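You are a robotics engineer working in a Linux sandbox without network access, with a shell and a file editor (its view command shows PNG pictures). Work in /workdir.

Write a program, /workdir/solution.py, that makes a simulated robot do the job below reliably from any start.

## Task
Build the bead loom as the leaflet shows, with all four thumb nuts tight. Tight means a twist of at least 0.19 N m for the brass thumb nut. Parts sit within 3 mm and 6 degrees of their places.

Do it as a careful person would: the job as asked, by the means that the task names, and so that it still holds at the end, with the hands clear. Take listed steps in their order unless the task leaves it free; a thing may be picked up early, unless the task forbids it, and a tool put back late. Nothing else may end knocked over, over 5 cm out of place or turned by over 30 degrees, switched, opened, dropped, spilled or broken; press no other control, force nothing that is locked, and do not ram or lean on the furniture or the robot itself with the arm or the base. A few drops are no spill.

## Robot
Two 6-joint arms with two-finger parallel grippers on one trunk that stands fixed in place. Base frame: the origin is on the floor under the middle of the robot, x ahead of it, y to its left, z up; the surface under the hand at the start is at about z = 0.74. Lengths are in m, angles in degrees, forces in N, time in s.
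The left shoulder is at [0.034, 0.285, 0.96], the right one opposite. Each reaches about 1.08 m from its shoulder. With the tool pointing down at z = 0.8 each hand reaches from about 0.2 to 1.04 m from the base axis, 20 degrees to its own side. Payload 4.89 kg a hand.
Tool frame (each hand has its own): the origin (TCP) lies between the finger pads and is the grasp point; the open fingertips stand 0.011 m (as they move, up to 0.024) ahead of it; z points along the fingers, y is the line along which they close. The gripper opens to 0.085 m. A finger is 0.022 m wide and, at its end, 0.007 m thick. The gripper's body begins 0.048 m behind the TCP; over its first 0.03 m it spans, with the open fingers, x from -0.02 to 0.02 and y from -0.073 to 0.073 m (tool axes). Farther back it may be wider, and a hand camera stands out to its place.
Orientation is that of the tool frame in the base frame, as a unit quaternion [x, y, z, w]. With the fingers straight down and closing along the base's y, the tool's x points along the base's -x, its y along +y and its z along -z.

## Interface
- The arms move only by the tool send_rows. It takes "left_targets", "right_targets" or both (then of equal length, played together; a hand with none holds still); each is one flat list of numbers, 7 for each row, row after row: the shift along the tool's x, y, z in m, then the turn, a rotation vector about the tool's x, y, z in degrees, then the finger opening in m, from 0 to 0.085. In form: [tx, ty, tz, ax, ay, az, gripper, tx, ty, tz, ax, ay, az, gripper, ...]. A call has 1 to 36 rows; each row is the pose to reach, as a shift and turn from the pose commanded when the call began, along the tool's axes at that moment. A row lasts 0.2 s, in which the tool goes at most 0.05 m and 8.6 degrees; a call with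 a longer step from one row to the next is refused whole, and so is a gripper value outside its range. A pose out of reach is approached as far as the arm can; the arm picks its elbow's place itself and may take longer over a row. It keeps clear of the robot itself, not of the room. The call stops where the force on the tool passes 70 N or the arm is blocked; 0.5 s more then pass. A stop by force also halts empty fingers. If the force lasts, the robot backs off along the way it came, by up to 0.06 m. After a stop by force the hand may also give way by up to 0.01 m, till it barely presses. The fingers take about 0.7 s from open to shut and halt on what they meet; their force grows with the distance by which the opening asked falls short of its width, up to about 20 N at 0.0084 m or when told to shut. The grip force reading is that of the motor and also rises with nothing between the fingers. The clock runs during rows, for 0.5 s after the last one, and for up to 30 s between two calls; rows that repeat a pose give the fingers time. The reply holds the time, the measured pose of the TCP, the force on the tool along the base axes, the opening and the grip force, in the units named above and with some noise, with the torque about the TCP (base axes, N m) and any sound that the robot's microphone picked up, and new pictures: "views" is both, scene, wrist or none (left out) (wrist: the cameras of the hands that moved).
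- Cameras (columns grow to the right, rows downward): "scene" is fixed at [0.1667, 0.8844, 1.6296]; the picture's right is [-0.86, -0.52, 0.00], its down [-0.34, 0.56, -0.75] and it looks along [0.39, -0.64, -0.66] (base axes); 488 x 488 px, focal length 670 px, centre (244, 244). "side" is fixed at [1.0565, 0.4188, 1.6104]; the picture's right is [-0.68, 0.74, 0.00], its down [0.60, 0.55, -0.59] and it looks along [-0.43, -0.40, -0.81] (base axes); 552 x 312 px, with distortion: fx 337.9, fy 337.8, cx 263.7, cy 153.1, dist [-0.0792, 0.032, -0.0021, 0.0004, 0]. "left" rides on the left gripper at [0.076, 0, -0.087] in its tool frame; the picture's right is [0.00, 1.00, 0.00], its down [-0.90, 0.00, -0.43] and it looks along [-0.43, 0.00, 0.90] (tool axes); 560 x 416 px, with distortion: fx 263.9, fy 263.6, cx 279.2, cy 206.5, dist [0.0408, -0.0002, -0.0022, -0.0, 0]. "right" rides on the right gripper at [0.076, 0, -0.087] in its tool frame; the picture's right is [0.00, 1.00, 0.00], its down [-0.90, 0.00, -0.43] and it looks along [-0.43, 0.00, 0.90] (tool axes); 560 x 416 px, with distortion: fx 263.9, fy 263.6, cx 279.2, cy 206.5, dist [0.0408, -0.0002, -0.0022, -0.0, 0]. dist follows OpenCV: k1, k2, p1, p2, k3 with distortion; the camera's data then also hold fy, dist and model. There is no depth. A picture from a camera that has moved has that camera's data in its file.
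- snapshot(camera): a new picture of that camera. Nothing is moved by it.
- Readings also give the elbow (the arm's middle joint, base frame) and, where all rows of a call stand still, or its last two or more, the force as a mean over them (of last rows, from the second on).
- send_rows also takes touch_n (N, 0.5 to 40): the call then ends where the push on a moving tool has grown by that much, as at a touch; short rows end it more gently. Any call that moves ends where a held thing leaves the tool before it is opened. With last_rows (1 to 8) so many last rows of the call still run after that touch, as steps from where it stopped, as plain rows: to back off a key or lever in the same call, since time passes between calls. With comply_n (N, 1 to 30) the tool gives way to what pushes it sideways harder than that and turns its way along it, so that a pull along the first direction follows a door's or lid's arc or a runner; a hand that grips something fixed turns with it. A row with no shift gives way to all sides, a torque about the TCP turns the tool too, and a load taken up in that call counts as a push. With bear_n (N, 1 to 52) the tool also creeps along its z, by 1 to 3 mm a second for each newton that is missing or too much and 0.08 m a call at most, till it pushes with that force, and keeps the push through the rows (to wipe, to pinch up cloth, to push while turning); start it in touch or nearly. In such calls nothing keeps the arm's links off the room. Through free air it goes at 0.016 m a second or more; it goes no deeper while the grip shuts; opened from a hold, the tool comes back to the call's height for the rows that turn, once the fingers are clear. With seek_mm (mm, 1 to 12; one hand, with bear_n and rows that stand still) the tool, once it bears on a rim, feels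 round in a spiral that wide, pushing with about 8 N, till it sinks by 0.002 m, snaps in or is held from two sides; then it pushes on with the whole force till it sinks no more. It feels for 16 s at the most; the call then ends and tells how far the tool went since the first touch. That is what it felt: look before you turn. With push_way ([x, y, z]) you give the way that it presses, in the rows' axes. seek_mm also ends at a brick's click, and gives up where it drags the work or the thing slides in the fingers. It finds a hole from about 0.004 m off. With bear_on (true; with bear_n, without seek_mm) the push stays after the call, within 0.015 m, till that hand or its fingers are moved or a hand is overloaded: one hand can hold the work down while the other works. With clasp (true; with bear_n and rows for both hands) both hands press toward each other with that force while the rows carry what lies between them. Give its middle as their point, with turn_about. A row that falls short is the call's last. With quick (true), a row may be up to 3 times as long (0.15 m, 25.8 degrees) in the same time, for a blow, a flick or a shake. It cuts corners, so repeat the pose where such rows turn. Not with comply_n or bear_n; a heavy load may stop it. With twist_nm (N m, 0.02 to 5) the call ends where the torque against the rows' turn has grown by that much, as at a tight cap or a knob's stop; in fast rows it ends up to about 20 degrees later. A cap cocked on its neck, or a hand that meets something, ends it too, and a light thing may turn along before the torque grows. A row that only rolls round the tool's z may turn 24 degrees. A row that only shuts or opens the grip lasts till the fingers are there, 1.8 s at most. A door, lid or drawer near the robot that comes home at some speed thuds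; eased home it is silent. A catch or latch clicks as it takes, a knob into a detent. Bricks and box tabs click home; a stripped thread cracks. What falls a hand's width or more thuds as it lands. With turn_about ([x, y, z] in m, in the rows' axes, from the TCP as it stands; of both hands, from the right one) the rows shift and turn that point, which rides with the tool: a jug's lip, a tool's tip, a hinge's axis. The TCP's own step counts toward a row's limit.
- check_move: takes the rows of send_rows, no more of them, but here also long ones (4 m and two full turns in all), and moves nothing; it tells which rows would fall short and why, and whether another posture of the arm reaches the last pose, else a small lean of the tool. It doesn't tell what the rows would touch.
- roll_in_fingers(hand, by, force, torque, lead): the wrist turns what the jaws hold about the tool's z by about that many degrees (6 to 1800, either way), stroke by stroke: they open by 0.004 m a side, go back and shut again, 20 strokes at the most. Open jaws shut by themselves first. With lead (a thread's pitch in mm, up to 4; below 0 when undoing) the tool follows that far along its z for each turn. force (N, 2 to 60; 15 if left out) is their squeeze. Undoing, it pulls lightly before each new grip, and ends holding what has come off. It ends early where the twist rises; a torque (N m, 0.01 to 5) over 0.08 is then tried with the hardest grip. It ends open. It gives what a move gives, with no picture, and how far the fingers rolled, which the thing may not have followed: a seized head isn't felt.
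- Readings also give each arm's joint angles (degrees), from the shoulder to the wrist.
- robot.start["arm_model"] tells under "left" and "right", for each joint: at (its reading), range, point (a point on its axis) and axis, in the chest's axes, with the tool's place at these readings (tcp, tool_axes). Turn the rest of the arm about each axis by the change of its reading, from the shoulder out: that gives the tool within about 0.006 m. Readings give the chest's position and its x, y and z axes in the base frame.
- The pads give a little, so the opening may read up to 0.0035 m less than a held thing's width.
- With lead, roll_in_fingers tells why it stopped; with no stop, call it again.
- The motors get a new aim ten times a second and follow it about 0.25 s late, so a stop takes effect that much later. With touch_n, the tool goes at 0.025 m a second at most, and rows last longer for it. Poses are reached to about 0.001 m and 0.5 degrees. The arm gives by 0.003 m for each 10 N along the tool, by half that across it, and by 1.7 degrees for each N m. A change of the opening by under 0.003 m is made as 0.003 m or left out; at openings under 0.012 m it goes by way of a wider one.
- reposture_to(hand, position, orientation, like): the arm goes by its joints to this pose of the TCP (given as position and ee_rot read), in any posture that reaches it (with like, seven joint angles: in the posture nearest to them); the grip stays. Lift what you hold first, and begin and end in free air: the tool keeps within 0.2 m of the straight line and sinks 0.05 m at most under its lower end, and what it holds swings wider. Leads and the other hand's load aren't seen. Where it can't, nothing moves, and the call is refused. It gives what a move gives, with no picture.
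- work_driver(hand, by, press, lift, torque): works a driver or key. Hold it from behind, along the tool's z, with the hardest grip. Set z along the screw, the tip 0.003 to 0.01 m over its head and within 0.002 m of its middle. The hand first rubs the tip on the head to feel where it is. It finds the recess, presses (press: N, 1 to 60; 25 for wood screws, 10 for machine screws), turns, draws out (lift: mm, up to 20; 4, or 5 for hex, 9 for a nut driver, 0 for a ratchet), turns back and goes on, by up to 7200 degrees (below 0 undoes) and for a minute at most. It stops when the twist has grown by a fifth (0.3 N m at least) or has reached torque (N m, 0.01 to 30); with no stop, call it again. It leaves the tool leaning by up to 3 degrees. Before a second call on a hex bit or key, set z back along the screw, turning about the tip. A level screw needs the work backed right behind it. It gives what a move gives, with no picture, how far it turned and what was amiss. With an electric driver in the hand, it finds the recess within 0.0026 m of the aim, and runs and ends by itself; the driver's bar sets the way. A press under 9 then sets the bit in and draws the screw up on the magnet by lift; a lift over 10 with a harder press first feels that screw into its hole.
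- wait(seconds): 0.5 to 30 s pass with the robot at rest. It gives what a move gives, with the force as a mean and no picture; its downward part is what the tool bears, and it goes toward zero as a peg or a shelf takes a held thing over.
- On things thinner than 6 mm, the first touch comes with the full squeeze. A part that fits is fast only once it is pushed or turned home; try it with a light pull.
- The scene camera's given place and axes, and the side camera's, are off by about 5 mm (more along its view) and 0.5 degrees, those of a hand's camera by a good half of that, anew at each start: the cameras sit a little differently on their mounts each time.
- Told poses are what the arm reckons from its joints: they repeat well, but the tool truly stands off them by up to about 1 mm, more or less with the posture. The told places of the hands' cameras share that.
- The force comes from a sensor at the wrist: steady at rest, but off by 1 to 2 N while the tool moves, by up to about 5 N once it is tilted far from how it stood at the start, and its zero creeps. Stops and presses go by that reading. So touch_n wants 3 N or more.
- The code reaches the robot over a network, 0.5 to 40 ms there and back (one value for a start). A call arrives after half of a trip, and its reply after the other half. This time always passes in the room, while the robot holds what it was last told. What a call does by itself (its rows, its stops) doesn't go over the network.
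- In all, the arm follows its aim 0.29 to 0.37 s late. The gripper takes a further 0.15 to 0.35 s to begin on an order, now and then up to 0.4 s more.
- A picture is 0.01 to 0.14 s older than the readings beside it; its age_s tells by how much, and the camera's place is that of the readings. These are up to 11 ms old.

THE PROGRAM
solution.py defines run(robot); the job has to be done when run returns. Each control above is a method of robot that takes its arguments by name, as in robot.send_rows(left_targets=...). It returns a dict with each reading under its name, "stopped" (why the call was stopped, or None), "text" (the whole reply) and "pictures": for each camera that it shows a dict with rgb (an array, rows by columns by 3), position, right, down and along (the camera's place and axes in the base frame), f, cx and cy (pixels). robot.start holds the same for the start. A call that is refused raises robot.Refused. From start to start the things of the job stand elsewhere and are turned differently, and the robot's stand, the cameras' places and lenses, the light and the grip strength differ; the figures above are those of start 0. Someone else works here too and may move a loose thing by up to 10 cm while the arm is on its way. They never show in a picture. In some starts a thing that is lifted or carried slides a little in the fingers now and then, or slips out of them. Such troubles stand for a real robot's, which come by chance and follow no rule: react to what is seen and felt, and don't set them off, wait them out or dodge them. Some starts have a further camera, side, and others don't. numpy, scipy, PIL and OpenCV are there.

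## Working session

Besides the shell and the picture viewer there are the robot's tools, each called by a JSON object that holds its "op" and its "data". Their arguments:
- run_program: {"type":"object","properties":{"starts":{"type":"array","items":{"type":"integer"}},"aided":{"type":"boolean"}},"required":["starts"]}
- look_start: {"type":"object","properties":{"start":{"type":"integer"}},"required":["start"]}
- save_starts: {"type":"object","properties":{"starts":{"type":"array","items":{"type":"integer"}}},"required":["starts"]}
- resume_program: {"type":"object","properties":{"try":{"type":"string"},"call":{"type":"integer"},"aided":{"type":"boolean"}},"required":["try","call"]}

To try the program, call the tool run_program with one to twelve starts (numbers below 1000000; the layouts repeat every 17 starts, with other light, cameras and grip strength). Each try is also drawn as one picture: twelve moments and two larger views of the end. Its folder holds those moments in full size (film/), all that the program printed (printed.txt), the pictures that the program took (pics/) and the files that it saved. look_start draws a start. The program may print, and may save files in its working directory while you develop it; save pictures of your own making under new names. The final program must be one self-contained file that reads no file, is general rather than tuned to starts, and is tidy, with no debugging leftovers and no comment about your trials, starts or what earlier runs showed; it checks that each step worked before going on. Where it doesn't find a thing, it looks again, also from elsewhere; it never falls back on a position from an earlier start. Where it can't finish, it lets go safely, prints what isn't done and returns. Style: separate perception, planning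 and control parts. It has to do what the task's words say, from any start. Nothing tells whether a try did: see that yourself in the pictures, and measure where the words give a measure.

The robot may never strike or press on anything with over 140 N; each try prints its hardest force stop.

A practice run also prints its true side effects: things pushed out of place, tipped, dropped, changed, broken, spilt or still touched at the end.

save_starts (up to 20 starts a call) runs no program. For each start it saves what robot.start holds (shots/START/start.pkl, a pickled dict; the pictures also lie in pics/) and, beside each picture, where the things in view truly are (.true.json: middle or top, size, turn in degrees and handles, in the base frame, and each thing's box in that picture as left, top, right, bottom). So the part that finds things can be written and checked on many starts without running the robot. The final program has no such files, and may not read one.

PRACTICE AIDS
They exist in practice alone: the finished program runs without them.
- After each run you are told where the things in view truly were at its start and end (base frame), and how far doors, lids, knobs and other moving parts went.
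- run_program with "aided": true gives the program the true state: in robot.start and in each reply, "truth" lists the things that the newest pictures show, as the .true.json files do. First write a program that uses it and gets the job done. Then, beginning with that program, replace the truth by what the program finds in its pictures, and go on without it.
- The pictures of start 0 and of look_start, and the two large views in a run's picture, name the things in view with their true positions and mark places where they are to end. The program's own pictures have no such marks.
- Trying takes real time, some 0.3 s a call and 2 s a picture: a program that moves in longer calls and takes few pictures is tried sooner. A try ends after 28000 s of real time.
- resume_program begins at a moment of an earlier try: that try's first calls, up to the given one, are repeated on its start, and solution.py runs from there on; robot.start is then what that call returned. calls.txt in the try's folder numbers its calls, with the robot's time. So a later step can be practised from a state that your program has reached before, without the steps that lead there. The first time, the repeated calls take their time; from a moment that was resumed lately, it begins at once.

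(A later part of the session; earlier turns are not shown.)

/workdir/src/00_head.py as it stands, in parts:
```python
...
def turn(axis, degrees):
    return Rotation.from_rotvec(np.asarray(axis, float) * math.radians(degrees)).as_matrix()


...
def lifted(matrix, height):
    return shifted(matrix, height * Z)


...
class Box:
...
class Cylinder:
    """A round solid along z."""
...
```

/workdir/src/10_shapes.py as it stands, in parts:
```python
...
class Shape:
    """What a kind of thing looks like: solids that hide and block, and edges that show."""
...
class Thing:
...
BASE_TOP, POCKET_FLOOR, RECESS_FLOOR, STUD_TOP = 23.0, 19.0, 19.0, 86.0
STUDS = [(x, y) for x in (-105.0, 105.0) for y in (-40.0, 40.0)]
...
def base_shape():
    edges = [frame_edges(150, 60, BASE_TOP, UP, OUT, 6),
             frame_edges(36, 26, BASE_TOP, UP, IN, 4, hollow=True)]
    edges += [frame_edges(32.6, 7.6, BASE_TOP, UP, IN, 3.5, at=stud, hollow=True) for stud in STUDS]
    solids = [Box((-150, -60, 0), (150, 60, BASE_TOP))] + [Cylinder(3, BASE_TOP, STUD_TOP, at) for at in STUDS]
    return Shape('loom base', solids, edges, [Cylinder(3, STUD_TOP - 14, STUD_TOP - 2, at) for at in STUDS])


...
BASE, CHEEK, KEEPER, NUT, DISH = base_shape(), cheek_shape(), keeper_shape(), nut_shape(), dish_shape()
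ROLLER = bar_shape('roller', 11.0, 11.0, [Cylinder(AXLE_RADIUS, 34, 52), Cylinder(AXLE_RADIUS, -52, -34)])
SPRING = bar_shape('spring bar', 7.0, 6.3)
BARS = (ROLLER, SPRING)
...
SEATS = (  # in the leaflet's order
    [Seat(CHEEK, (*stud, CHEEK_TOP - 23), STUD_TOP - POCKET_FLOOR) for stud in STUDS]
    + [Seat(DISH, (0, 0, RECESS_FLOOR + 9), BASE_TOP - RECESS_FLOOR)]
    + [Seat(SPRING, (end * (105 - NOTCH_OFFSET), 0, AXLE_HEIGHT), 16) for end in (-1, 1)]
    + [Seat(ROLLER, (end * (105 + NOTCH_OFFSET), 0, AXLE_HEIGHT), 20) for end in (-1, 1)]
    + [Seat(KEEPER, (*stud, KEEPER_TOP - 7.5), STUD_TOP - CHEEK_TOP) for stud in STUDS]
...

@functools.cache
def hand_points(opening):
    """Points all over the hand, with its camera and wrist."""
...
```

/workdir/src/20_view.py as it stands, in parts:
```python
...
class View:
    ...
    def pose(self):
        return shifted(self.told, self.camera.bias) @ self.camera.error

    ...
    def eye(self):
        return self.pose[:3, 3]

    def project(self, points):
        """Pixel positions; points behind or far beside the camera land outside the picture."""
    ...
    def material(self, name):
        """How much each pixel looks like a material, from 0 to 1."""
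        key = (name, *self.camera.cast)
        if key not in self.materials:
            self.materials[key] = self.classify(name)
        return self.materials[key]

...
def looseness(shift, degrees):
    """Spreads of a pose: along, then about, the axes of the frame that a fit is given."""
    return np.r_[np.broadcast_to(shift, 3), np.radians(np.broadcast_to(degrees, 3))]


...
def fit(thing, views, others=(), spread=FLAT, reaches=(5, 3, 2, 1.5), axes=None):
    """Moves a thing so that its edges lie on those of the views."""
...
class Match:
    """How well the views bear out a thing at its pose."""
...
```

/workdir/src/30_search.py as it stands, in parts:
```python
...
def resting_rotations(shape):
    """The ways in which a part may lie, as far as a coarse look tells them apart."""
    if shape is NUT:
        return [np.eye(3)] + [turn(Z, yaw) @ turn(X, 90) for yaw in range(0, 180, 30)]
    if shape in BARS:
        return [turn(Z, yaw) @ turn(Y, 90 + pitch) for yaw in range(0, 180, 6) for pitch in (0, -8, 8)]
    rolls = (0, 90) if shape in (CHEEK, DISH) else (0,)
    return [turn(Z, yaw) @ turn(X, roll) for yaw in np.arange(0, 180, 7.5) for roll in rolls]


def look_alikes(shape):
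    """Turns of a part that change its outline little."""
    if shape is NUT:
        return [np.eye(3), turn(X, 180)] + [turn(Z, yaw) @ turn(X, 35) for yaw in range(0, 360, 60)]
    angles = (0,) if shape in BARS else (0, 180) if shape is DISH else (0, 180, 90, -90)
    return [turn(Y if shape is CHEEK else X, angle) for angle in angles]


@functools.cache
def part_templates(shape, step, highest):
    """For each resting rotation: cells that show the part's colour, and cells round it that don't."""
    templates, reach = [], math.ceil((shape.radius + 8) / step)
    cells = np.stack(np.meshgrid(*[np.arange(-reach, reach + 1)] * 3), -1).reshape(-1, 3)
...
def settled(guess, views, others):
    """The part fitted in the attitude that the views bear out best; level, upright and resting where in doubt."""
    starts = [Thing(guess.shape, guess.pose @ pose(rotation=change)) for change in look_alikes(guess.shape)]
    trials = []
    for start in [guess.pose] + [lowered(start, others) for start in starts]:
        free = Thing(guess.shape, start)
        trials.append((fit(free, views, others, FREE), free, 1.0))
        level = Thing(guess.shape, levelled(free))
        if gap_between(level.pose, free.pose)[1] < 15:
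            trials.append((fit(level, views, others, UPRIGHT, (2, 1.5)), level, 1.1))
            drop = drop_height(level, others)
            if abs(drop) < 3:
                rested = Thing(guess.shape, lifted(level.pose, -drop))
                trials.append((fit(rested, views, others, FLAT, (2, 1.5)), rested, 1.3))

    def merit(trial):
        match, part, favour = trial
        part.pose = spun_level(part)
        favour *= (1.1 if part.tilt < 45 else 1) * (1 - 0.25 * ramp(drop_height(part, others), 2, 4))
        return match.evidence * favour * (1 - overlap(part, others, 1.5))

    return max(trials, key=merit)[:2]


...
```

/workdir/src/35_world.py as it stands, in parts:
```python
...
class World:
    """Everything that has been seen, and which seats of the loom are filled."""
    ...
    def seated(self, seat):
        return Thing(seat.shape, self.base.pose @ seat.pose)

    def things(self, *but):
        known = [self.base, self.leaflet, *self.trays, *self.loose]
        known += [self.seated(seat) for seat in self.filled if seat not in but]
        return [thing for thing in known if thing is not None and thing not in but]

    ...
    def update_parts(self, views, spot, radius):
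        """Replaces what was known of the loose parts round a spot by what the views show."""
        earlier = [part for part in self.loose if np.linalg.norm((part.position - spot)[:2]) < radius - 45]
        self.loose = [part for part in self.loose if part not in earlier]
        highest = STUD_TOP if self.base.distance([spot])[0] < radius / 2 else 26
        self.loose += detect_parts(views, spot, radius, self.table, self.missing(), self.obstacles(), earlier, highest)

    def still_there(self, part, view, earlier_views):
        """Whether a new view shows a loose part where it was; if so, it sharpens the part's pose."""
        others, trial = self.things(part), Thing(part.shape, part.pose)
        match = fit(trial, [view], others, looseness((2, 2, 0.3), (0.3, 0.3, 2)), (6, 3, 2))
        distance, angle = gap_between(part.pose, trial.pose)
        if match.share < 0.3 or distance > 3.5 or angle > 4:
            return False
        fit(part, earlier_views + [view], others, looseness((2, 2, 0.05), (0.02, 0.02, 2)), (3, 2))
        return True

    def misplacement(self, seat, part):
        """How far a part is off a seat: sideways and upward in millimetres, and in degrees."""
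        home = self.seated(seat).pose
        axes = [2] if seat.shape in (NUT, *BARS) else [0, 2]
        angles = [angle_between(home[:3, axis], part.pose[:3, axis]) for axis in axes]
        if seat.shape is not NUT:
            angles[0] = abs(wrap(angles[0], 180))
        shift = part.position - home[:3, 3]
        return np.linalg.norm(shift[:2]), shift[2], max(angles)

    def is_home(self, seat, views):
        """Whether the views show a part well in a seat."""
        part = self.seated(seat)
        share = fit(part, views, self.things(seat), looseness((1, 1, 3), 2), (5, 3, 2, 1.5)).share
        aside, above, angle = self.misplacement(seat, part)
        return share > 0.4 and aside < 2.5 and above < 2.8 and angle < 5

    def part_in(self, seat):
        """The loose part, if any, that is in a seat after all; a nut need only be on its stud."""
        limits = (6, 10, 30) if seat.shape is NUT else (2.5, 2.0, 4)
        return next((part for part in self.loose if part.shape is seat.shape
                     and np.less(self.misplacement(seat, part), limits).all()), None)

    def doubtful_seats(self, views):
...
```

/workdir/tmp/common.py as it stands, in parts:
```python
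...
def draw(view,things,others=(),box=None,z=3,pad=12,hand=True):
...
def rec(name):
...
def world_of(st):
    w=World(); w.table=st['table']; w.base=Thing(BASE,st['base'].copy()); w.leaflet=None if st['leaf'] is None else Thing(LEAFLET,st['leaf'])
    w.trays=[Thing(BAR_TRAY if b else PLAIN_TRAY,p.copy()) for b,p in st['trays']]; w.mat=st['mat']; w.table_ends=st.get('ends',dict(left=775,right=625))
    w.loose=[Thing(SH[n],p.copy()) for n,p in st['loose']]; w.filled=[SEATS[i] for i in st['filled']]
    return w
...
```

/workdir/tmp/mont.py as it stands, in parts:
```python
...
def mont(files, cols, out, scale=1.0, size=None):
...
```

View /workdir/tmp/m.png

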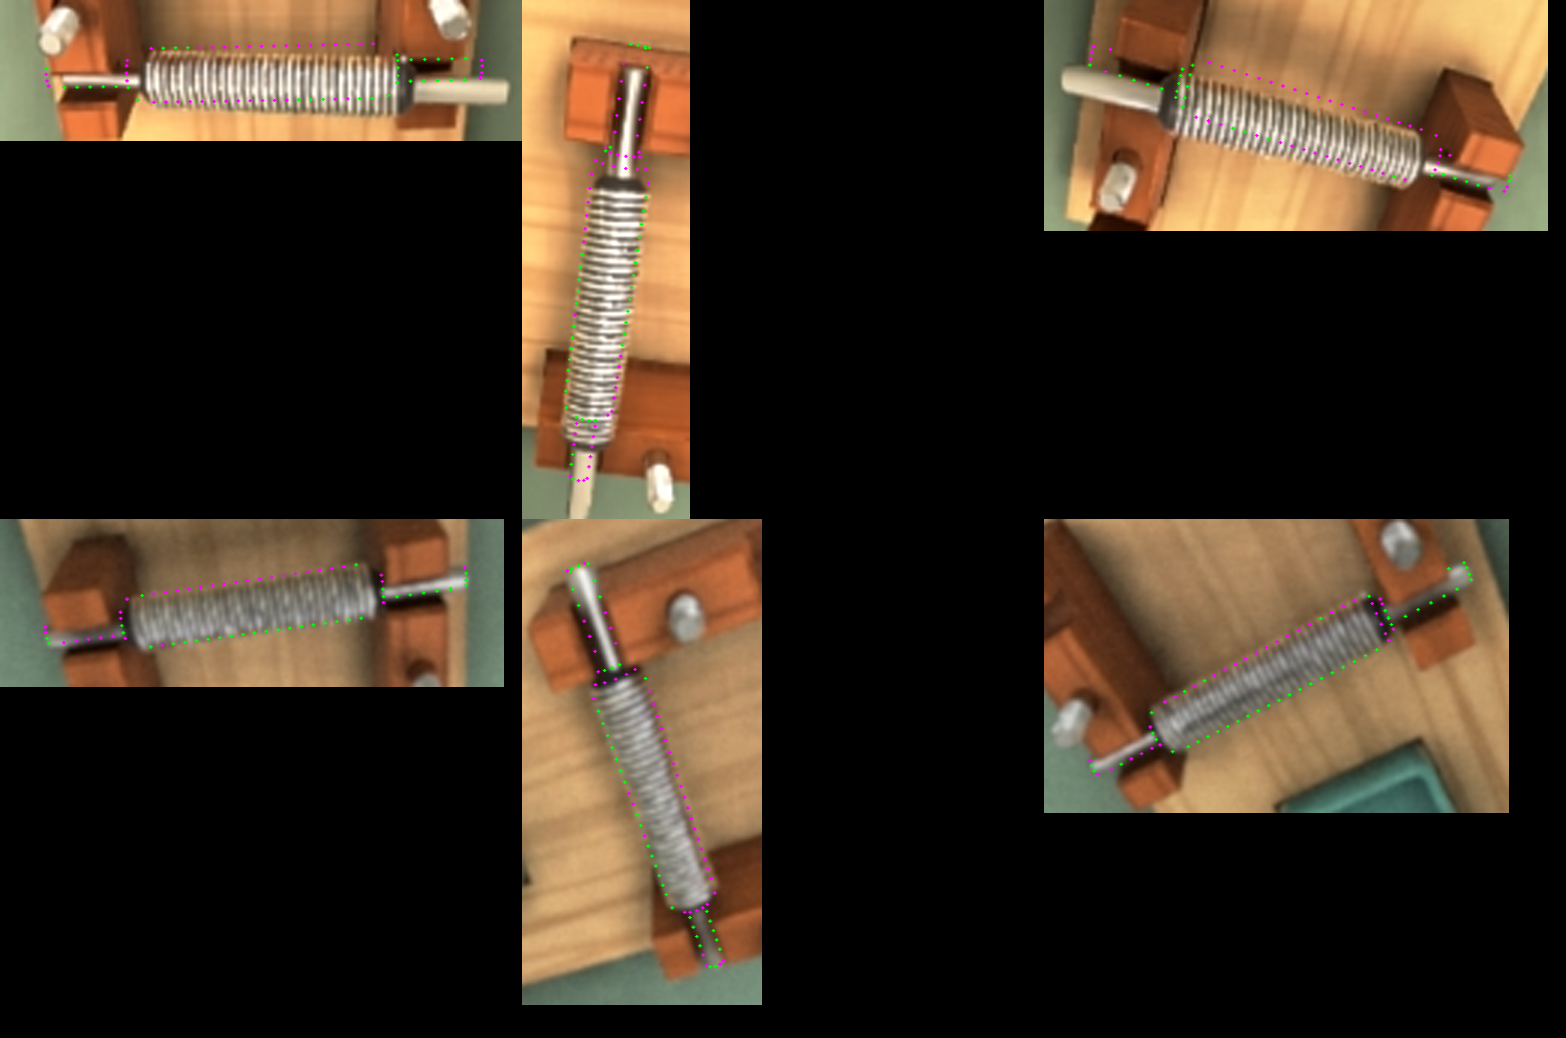

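```bash
cd /workdir; sed -n '/PLAN 6 spring bar right seat cost 8.5/,/SEATED 6/p' runs/016_start23/log.txt | cut -c1-150; python3 - <<'EOF'
p='src/10_shapes.py'; s=open(p).read()
s=s.replace("""    solids = [Box((-150, -60, 0), (150, 60, BASE_TOP))] + [Cylinder(3, BASE_TOP, STUD_TOP, at) for at in STUDS]
    return Shape('loom base', solids, edges, [Cylinder(3, STUD_TOP - 14, STUD_TOP - 2, at) for at in STUDS])
""","""    solids = [Box((-36, -26, 0), (36, 26, RECESS_FLOOR))] + [Cylinder(3, BASE_TOP, STUD_TOP, at) for at in STUDS]
    for a in (-1, 1):
        solids += [Box((a * 36, -60, 0), (a * 150, 60, BASE_TOP)), Box((-40, a * 26, 0), (40, a * 60, BASE_TOP))]
    return Shape('loom base', solids, edges, [Cylinder(3, STUD_TOP - 14, STUD_TOP - 2, at) for at in STUDS])
""")
open(p,'w').write(s)
p='src/30_search.py'; s=open(p).read()
old=s[s.index("def look_alikes("):s.index("@functools.cache\ndef part_templates")]
s=s.replace(old,'''def look_alikes(shape):
    """Changes of a part's pose that change its outline little."""
    if shape in BARS:
        return [pose(shift * Z) for shift in (0, -5, 5)]
    if shape is NUT:
        turns = [np.eye(3), turn(X, 180)] + [turn(Z, yaw) @ turn(X, 35) for yaw in range(0, 360, 60)]
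    else:
        turns = [turn(Y if shape is CHEEK else X, angle) for angle in (0, 180, 90, -90)[:2 if shape is DISH else 4]]
    return [pose(rotation=rotation) for rotation in turns]


''')
s=s.replace("guess.pose @ pose(rotation=change)) for change","guess.pose @ change) for change")
open(p,'w').write(s)
p='src/35_world.py'; s=open(p).read()
old=s[s.index("        others, trial = self.things(part)"):s.index("    def misplacement(")]
s=s.replace(old,'''        others, trial = self.things(part), Thing(part.shape, part.pose)
        fit(trial, earlier_views + [view], others, looseness((2, 2, 0.05), (0.02, 0.02, 2)), (3, 2))
        if Match(trial, [view], others).share < 0.3:
            return False
        part.pose = trial.pose
        return True

''')
old=s[s.index("    def is_home("):s.index("    def part_in(")]
s=s.replace(old,'''    def is_home(self, seat, views):
        """Whether the views show a part well in a seat, rather than riding on its rim."""
        home, others = self.seated(seat).pose, self.things(seat)
        starts = [home, lifted(home, 5)]
        if seat.shape in BARS:
            starts += [lifted(home, 6) @ pose(4 * end * Z, turn(X, -pitch * end)) for end in (-1, 1) for pitch in (6, 11)]
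        parts = [Thing(seat.shape, start) for start in starts]
        match, part = max(((fit(part, views, others, looseness((1, 1, 3), 2)), part) for part in parts),
                          key=lambda trial: trial[0].evidence)
        aside, above, angle = self.misplacement(seat, part)
        return match.share > 0.4 and aside < 2.5 and above < 2.8 and angle < 5

''')
open(p,'w').write(s)
EOF
cat > tmp/s2.py <<'EOF'
exec(open('/workdir/tmp/common.py').read())
_m=World.misplacement; last=[0]
def mp(self,s,p): last[0]=_m(self,s,p); return last[0]
World.misplacement=mp
for run in sorted(glob.glob('runs/01[56]_*')):
    line=run[9:]
    for tag,n,V,T,k in rec(run[5:]):
        if tag=='seated':
            w=world_of(k['state']); s=SEATS[k['seat']]; ok=w.is_home(s,V)
            if not ok or last[0][0]>1.5 or abs(last[0][1])>1.5 or last[0][2]>2.5: line+=f" {k['seat']}{'' if ok else ' NOT'}{np.round(last[0],1)}"
    print(line)
EOF
time python3 tmp/s2.py
```

```text
[  519 #169] PLAN 6 spring bar right seat cost 8.5 lean 0 w 14 open 18 yaw 83 tilt 8 at [ 664.1 -468.9  753.8] truth-est [-0.1  0.9  5.2] yaw 175.0 ti
[  533 #172]  hover True [0.1 0.2 0. ] 0.58
[  538 #174]  held SLID [-0.1 -0.4  0.9] pitch -0.0 0.33->0.48 w 13.7 truth-est [0.3 0.7 5.1] yaw 175.0 tilt 17
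[  543 #176]    . [ 86.5  -0.4 111.6] yaw -7.2 F [ 0.7 -0.4 -0.5] Tz 0.0 w 13.7 
[  545 #177]    . [85.2 -0.3 86.2] yaw -7.2 F [0.8 0.2 0.2] Tz 0.0 w 13.7 
[  545 #177]  held SLID [ 3.   0.3 -3.4] pitch 4.1 0.45->0.68 w 13.7 truth-est [ 0.2 -0.1  4.8] yaw 84.0 tilt 13
[  545 #177]  track True 1 [0.3 0.4 0. ] 0.09 0.85
[  548 #178]    . [85.7 -0.3 76.6] yaw -7.2 F [ 1.1 -0.2 -1. ] Tz 0.01 w 13.7 
[  549 #179]    . [86.3  0.1 71.1] yaw -7.2 F [ 0.6 -1.2 -0.8] Tz 0.01 w 13.7  the force on the tool changed by as much as was a
[  550 #180]    . [85.9 -0.  80.1] yaw -7.2 F [ 0.5  0.4 -0.1] Tz -0.04 w 13.7 
[  550 #180]  held  [-2.   0.   0.3] pitch -3.8 0.59->0.63 w 13.7 truth-est [ 3.  -0.2  2.8] yaw 82.0 tilt 11
[  552 #181]    . [85.7 -1.5 76.8] yaw -7.2 F [-0.3  0.4  0. ] Tz -0.01 w 13.7 
[  554 #182]    . [86.1 -1.9 61.2] yaw -7.2 F [ 1.2 -0.5  0.6] Tz 0.01 w 13.7  the force on the tool changed by as much as was a
[  558 #183]    . [86.4 -1.8 60.8] yaw -7.6 F [-0.4 -2.  10.4] Tz -0.03 w 13.7 
[  562 #184]    . [86.4 -1.9 59.5] yaw -7.3 F [ 0.8 -1.3 16.5] Tz -0.06 w 13.7 
[  562 #184]  inserted 3.5 in 9 calls
[  580 #191]  SEATED 6 True 0.41 [1.1 1.8 1.9] truth-est [ 5.1 -0.7 11.1] yaw 81.0 tilt 14
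start0
start12 13[ 0.1 -0.1  2.5]
start13 4[1.1 2.5 3.5]
start5
start18 9[0.1 1.2 3.3] 10[0.8 0.1 2.7]
start19
start20
start21
start23 6 NOT[ 4.4  8.8 11.5]
start24
start25
start26
start27
start28
start31
start32 6[ 1.6 -0.7  1. ]
real	0m57.644s
user	0m56.566s
sys	0m0.951s
```

```bash
cd /workdir; cat > tmp/r1.py <<'EOF'
# regression of detection on recorded inspections: r1.py GLOB [kinds]
exec(open('/workdir/tmp/common.py').read())
import multiprocessing as mp
cv2.setNumThreads(1)
NAMES={CHEEK:'loom cheek',KEEPER:'axle keeper',DISH:'bead dish',SPRING:'spring bar',ROLLER:'warp roller',NUT:'brass thumb nut'}
KINDS=sys.argv[2].split(',') if sys.argv[2:] else ['sp','ro']
def score(w,T,k):
    out=[];n=0
    for shape,name in NAMES.items():
        if shape.name[:2] not in KINDS: continue
        tr=[np.array(x['centre'])*1000+(0,0,w.table-740) for x in T if x['name']==name]
        tr=[p for p in tr if not any(np.linalg.norm(w.seated(s).position-p)<6 for s in w.filled)]
        P=[p for p in w.loose if p.shape is shape]
        for p in tr:
            if np.linalg.norm((p-k['spot'])[:2])<k['radius']-50:
                n+=1; e=min([np.linalg.norm(q.position-p) for q in P],default=99)
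                if e>2.7: out.append(f'{shape.name[:2]}{"MISS" if e>25 else round(e)}')
        if shape is not NUT:
            for q in P:
                if np.linalg.norm((q.position-k['spot'])[:2])<k['radius']-50 and min([np.linalg.norm(q.position-p) for p in tr],default=99)>25: out.append(shape.name[:2]+'FALSE')
    return out,n
def job(run):
    line=run; tot=np.zeros(4)
    for tag,n,V,T,k in rec(run):
        if tag!='inspect' or not T: continue
        old,cnt=score(world_of(k['after']),T,k)
        if not cnt: continue
        w=world_of(k['before']); t=time.time(); w.update_parts(V,k['spot'],k['radius']); new,_=score(w,T,k); tot+=(cnt,len(old),len(new),time.time()-t)
        if old or new: line+=f" #{n}{'F' if k['radius']>150 else 'N'}:{','.join(old)}>{','.join(new)}"
    return line,tot
runs=[r[5:] for r in sorted(glob.glob('runs/'+sys.argv[1])) if r[5:] not in ('016_start27','016_start32')]
with mp.Pool(2) as pool:
    tot=0
    for line,t in pool.imap(job,runs): print(line,flush=True); tot=tot+t
print('count, old bad, new bad, seconds',tot)
EOF
export OMP_NUM_THREADS=1 OPENBLAS_NUM_THREADS=1; time python3 tmp/r1.py '01[56]_*'
```

```text
015_start0
015_start12 #23F:spMISS,sp9>spMISS,sp5 #135N:sp7>sp5
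015_start13 #23F:sp5,sp13>sp6 #138N:spMISS> #141F:sp14>sp6
015_start5
016_start18
016_start19
016_start20
016_start21
016_start23 #23F:sp19,roMISS>sp5,roMISS #154N:roMISS>sp7,roMISS #166F:sp3> #169N:sp3>sp3
016_start24
016_start25
016_start26
016_start28 #23F:sp4,sp13>sp10
016_start31
count, old bad, new bad, seconds [153.    14.    11.   414.14]
real	3m36.826s
user	6m59.706s
sys	0m1.161s
```

```bash
cd /workdir; cat > tmp/r2.py <<'EOF'
# draw re-run detections: r2.py RUN:CALL[:x,y,z centre] ... 
exec(open('/workdir/tmp/common.py').read())
ims=[]
for a in sys.argv[1:]:
    run,call=a.split(':')[:2]
    for tag,n,V,T,k in rec(run):
        if tag=='inspect' and n==int(call):
            w=world_of(k['before']); w.update_parts(V,k['spot'],k['radius'])
            c=np.array(list(map(float,a.split(':')[2].split(',')))) if a.count(':')>1 else k['spot']
            P=[p for p in w.loose if np.linalg.norm(p.position-c)<75]
            print([(p.shape.name[:2],*np.round(p.position,1).tolist(),round(p.tilt),round(Match(p,V,w.things(p)).share,2)) for p in P],[(x['name'][:3],*x['centre'],x['tilt']) for x in T if np.linalg.norm(np.array(x['centre'])*1000-c)<75],w.table)
            for v in V:
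                uv=v.project(c+np.array(list(itertools.product((-55,55),(-55,55),(0,))))); box=np.r_[np.clip(uv.min(0),0,None),uv.max(0)].astype(int)
                ims.append(draw(v,P,w.things(),box=box,z=max(2,min(4,int(560/(box[2]-box[0])))))) if P else ims.append(cv2.resize(v.rgb[box[1]:box[3],box[0]:box[2],::-1],None,fx=3,fy=3))
mont(ims,3,'/workdir/tmp/m.png')
EOF
python3 tmp/r2.py 015_start12:135 016_start23:154
```

```text
[('sp', 828.1, -334.7, 746.0, 0, np.float64(0.71)), ('sp', 782.7, -349.6, 747.8, 4, np.float64(0.48))] [('spr', 0.828, -0.334, 0.747, 79), ('spr', 0.78, -0.35, 0.753, 106)] 739.0612463227977
[('sp', 663.3, -473.7, 753.9, 0, np.float64(0.51)), ('nu', 667.2, -381.7, 751.0, 0, np.float64(0.75))] [('war', 0.702, -0.496, 0.758, 159), ('spr', 0.664, -0.468, 0.759, 17)] 737.9483442605317
```

View /workdir/tmp/m.png

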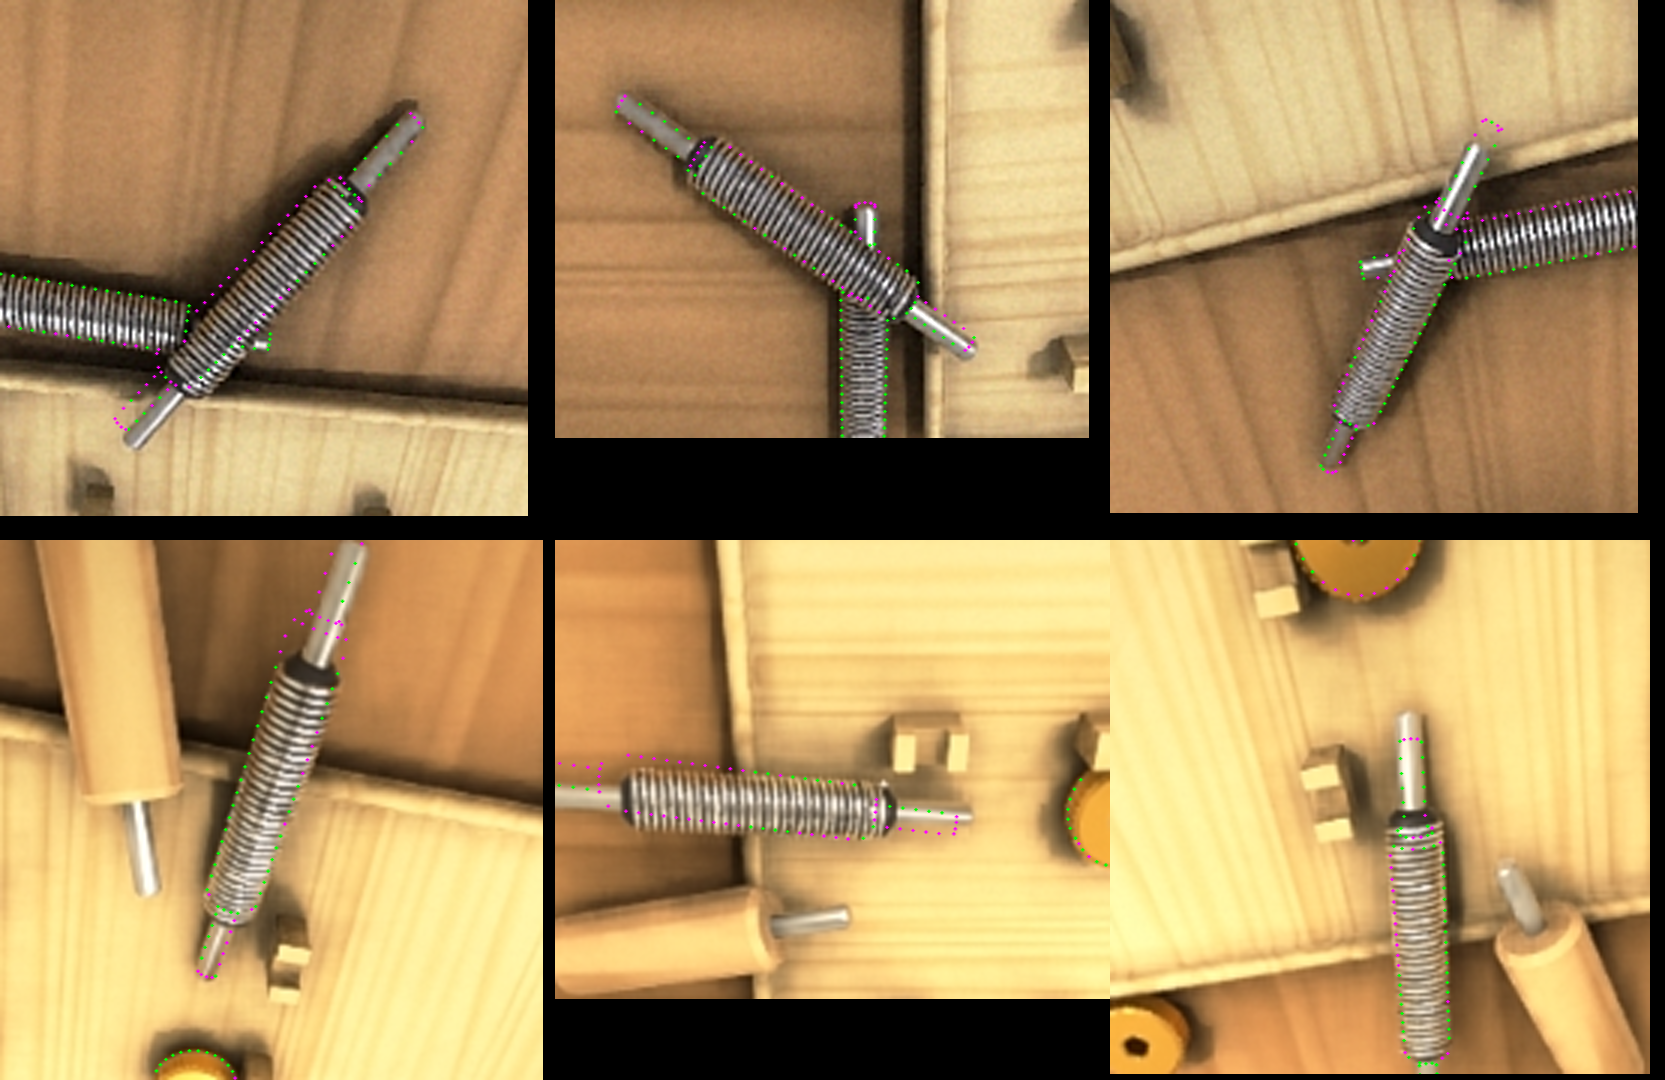

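```bash
cd /workdir; python3 - <<'EOF'
p='src/30_search.py'; s=open(p).read()
s=s.replace("return [turn(Z, yaw) @ turn(Y, 90 + pitch) for yaw in range(0, 180, 6) for pitch in (0, -8, 8)]","return [turn(Z, yaw) @ turn(X, 90 + pitch) for yaw in range(0, 180, 6) for pitch in (0, -9, 9, -18, 18)]")
s=s.replace("        return [pose(shift * Z) for shift in (0, -5, 5)]","        return [pose(shift * Z) for shift in (0, -5, 5)] + [pose(rotation=turn(X, pitch)) for pitch in (-8, 8, -16, 16)]")
open(p,'w').write(s)
EOF
export OMP_NUM_THREADS=1 OPENBLAS_NUM_THREADS=1; time python3 tmp/r1.py '01[56]_*'
```

```text
015_start0
015_start12 #23F:spMISS,sp9>sp7,sp4,roMISS #135N:sp7>spMISS,sp3
015_start13 #23F:sp5,sp13>sp6 #138N:spMISS> #141F:sp14>sp6
015_start5
016_start18
016_start19
016_start20
016_start21
016_start23 #23F:sp19,roMISS>sp18,roMISS #154N:roMISS>sp5 #166F:sp3> #169N:sp3>
016_start24
016_start25
016_start26
016_start28 #23F:sp4,sp13>sp11
016_start31
count, old bad, new bad, seconds [153.    14.    11.   619.06]
real	5m34.636s
user	10m23.467s
sys	0m1.084s
```

```bash
cd /workdir; cat > tmp/r3.py <<'EOF'
exec(open('/workdir/tmp/common.py').read())
ims=[]
for run,call,c in (('015_start12',135,(780,-350,752)),('016_start23',154,(664,-468,757)),('015_start13',141,(808,-323,761)),('016_start26',None,(610,-508,746))):
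    for tag,n,V,T,k in rec(run):
        if tag=='inspect' and (n==call or call is None and np.linalg.norm(k['spot'][:2]-c[:2])<30):
            v=V[1]; uv=v.project(np.array(c)+np.array(list(itertools.product((-50,50),(-50,50),(0,))))); b=np.r_[np.clip(uv.min(0),0,None),uv.max(0)].astype(int)
            t=v.tint-np.r_[v.camera.cast,0]; cool=t[...,1]+0.6*t[...,0]; bl=t[...,1]
            for im in (v.rgb[:,:,::-1],np.clip((cool+.1)*600,0,255),np.clip((bl+.25)*500,0,255),v.material('steel')*255):
                im=im.astype(np.uint8); im=im if im.ndim==3 else np.dstack([im]*3)
                ims.append(cv2.resize(im[b[1]:b[3],b[0]:b[2]],None,fx=2.4,fy=2.4,interpolation=cv2.INTER_CUBIC))
            break
mont(ims,4,'/workdir/tmp/m.png')
EOF
python3 tmp/r3.py
```

```text
(no output)
```

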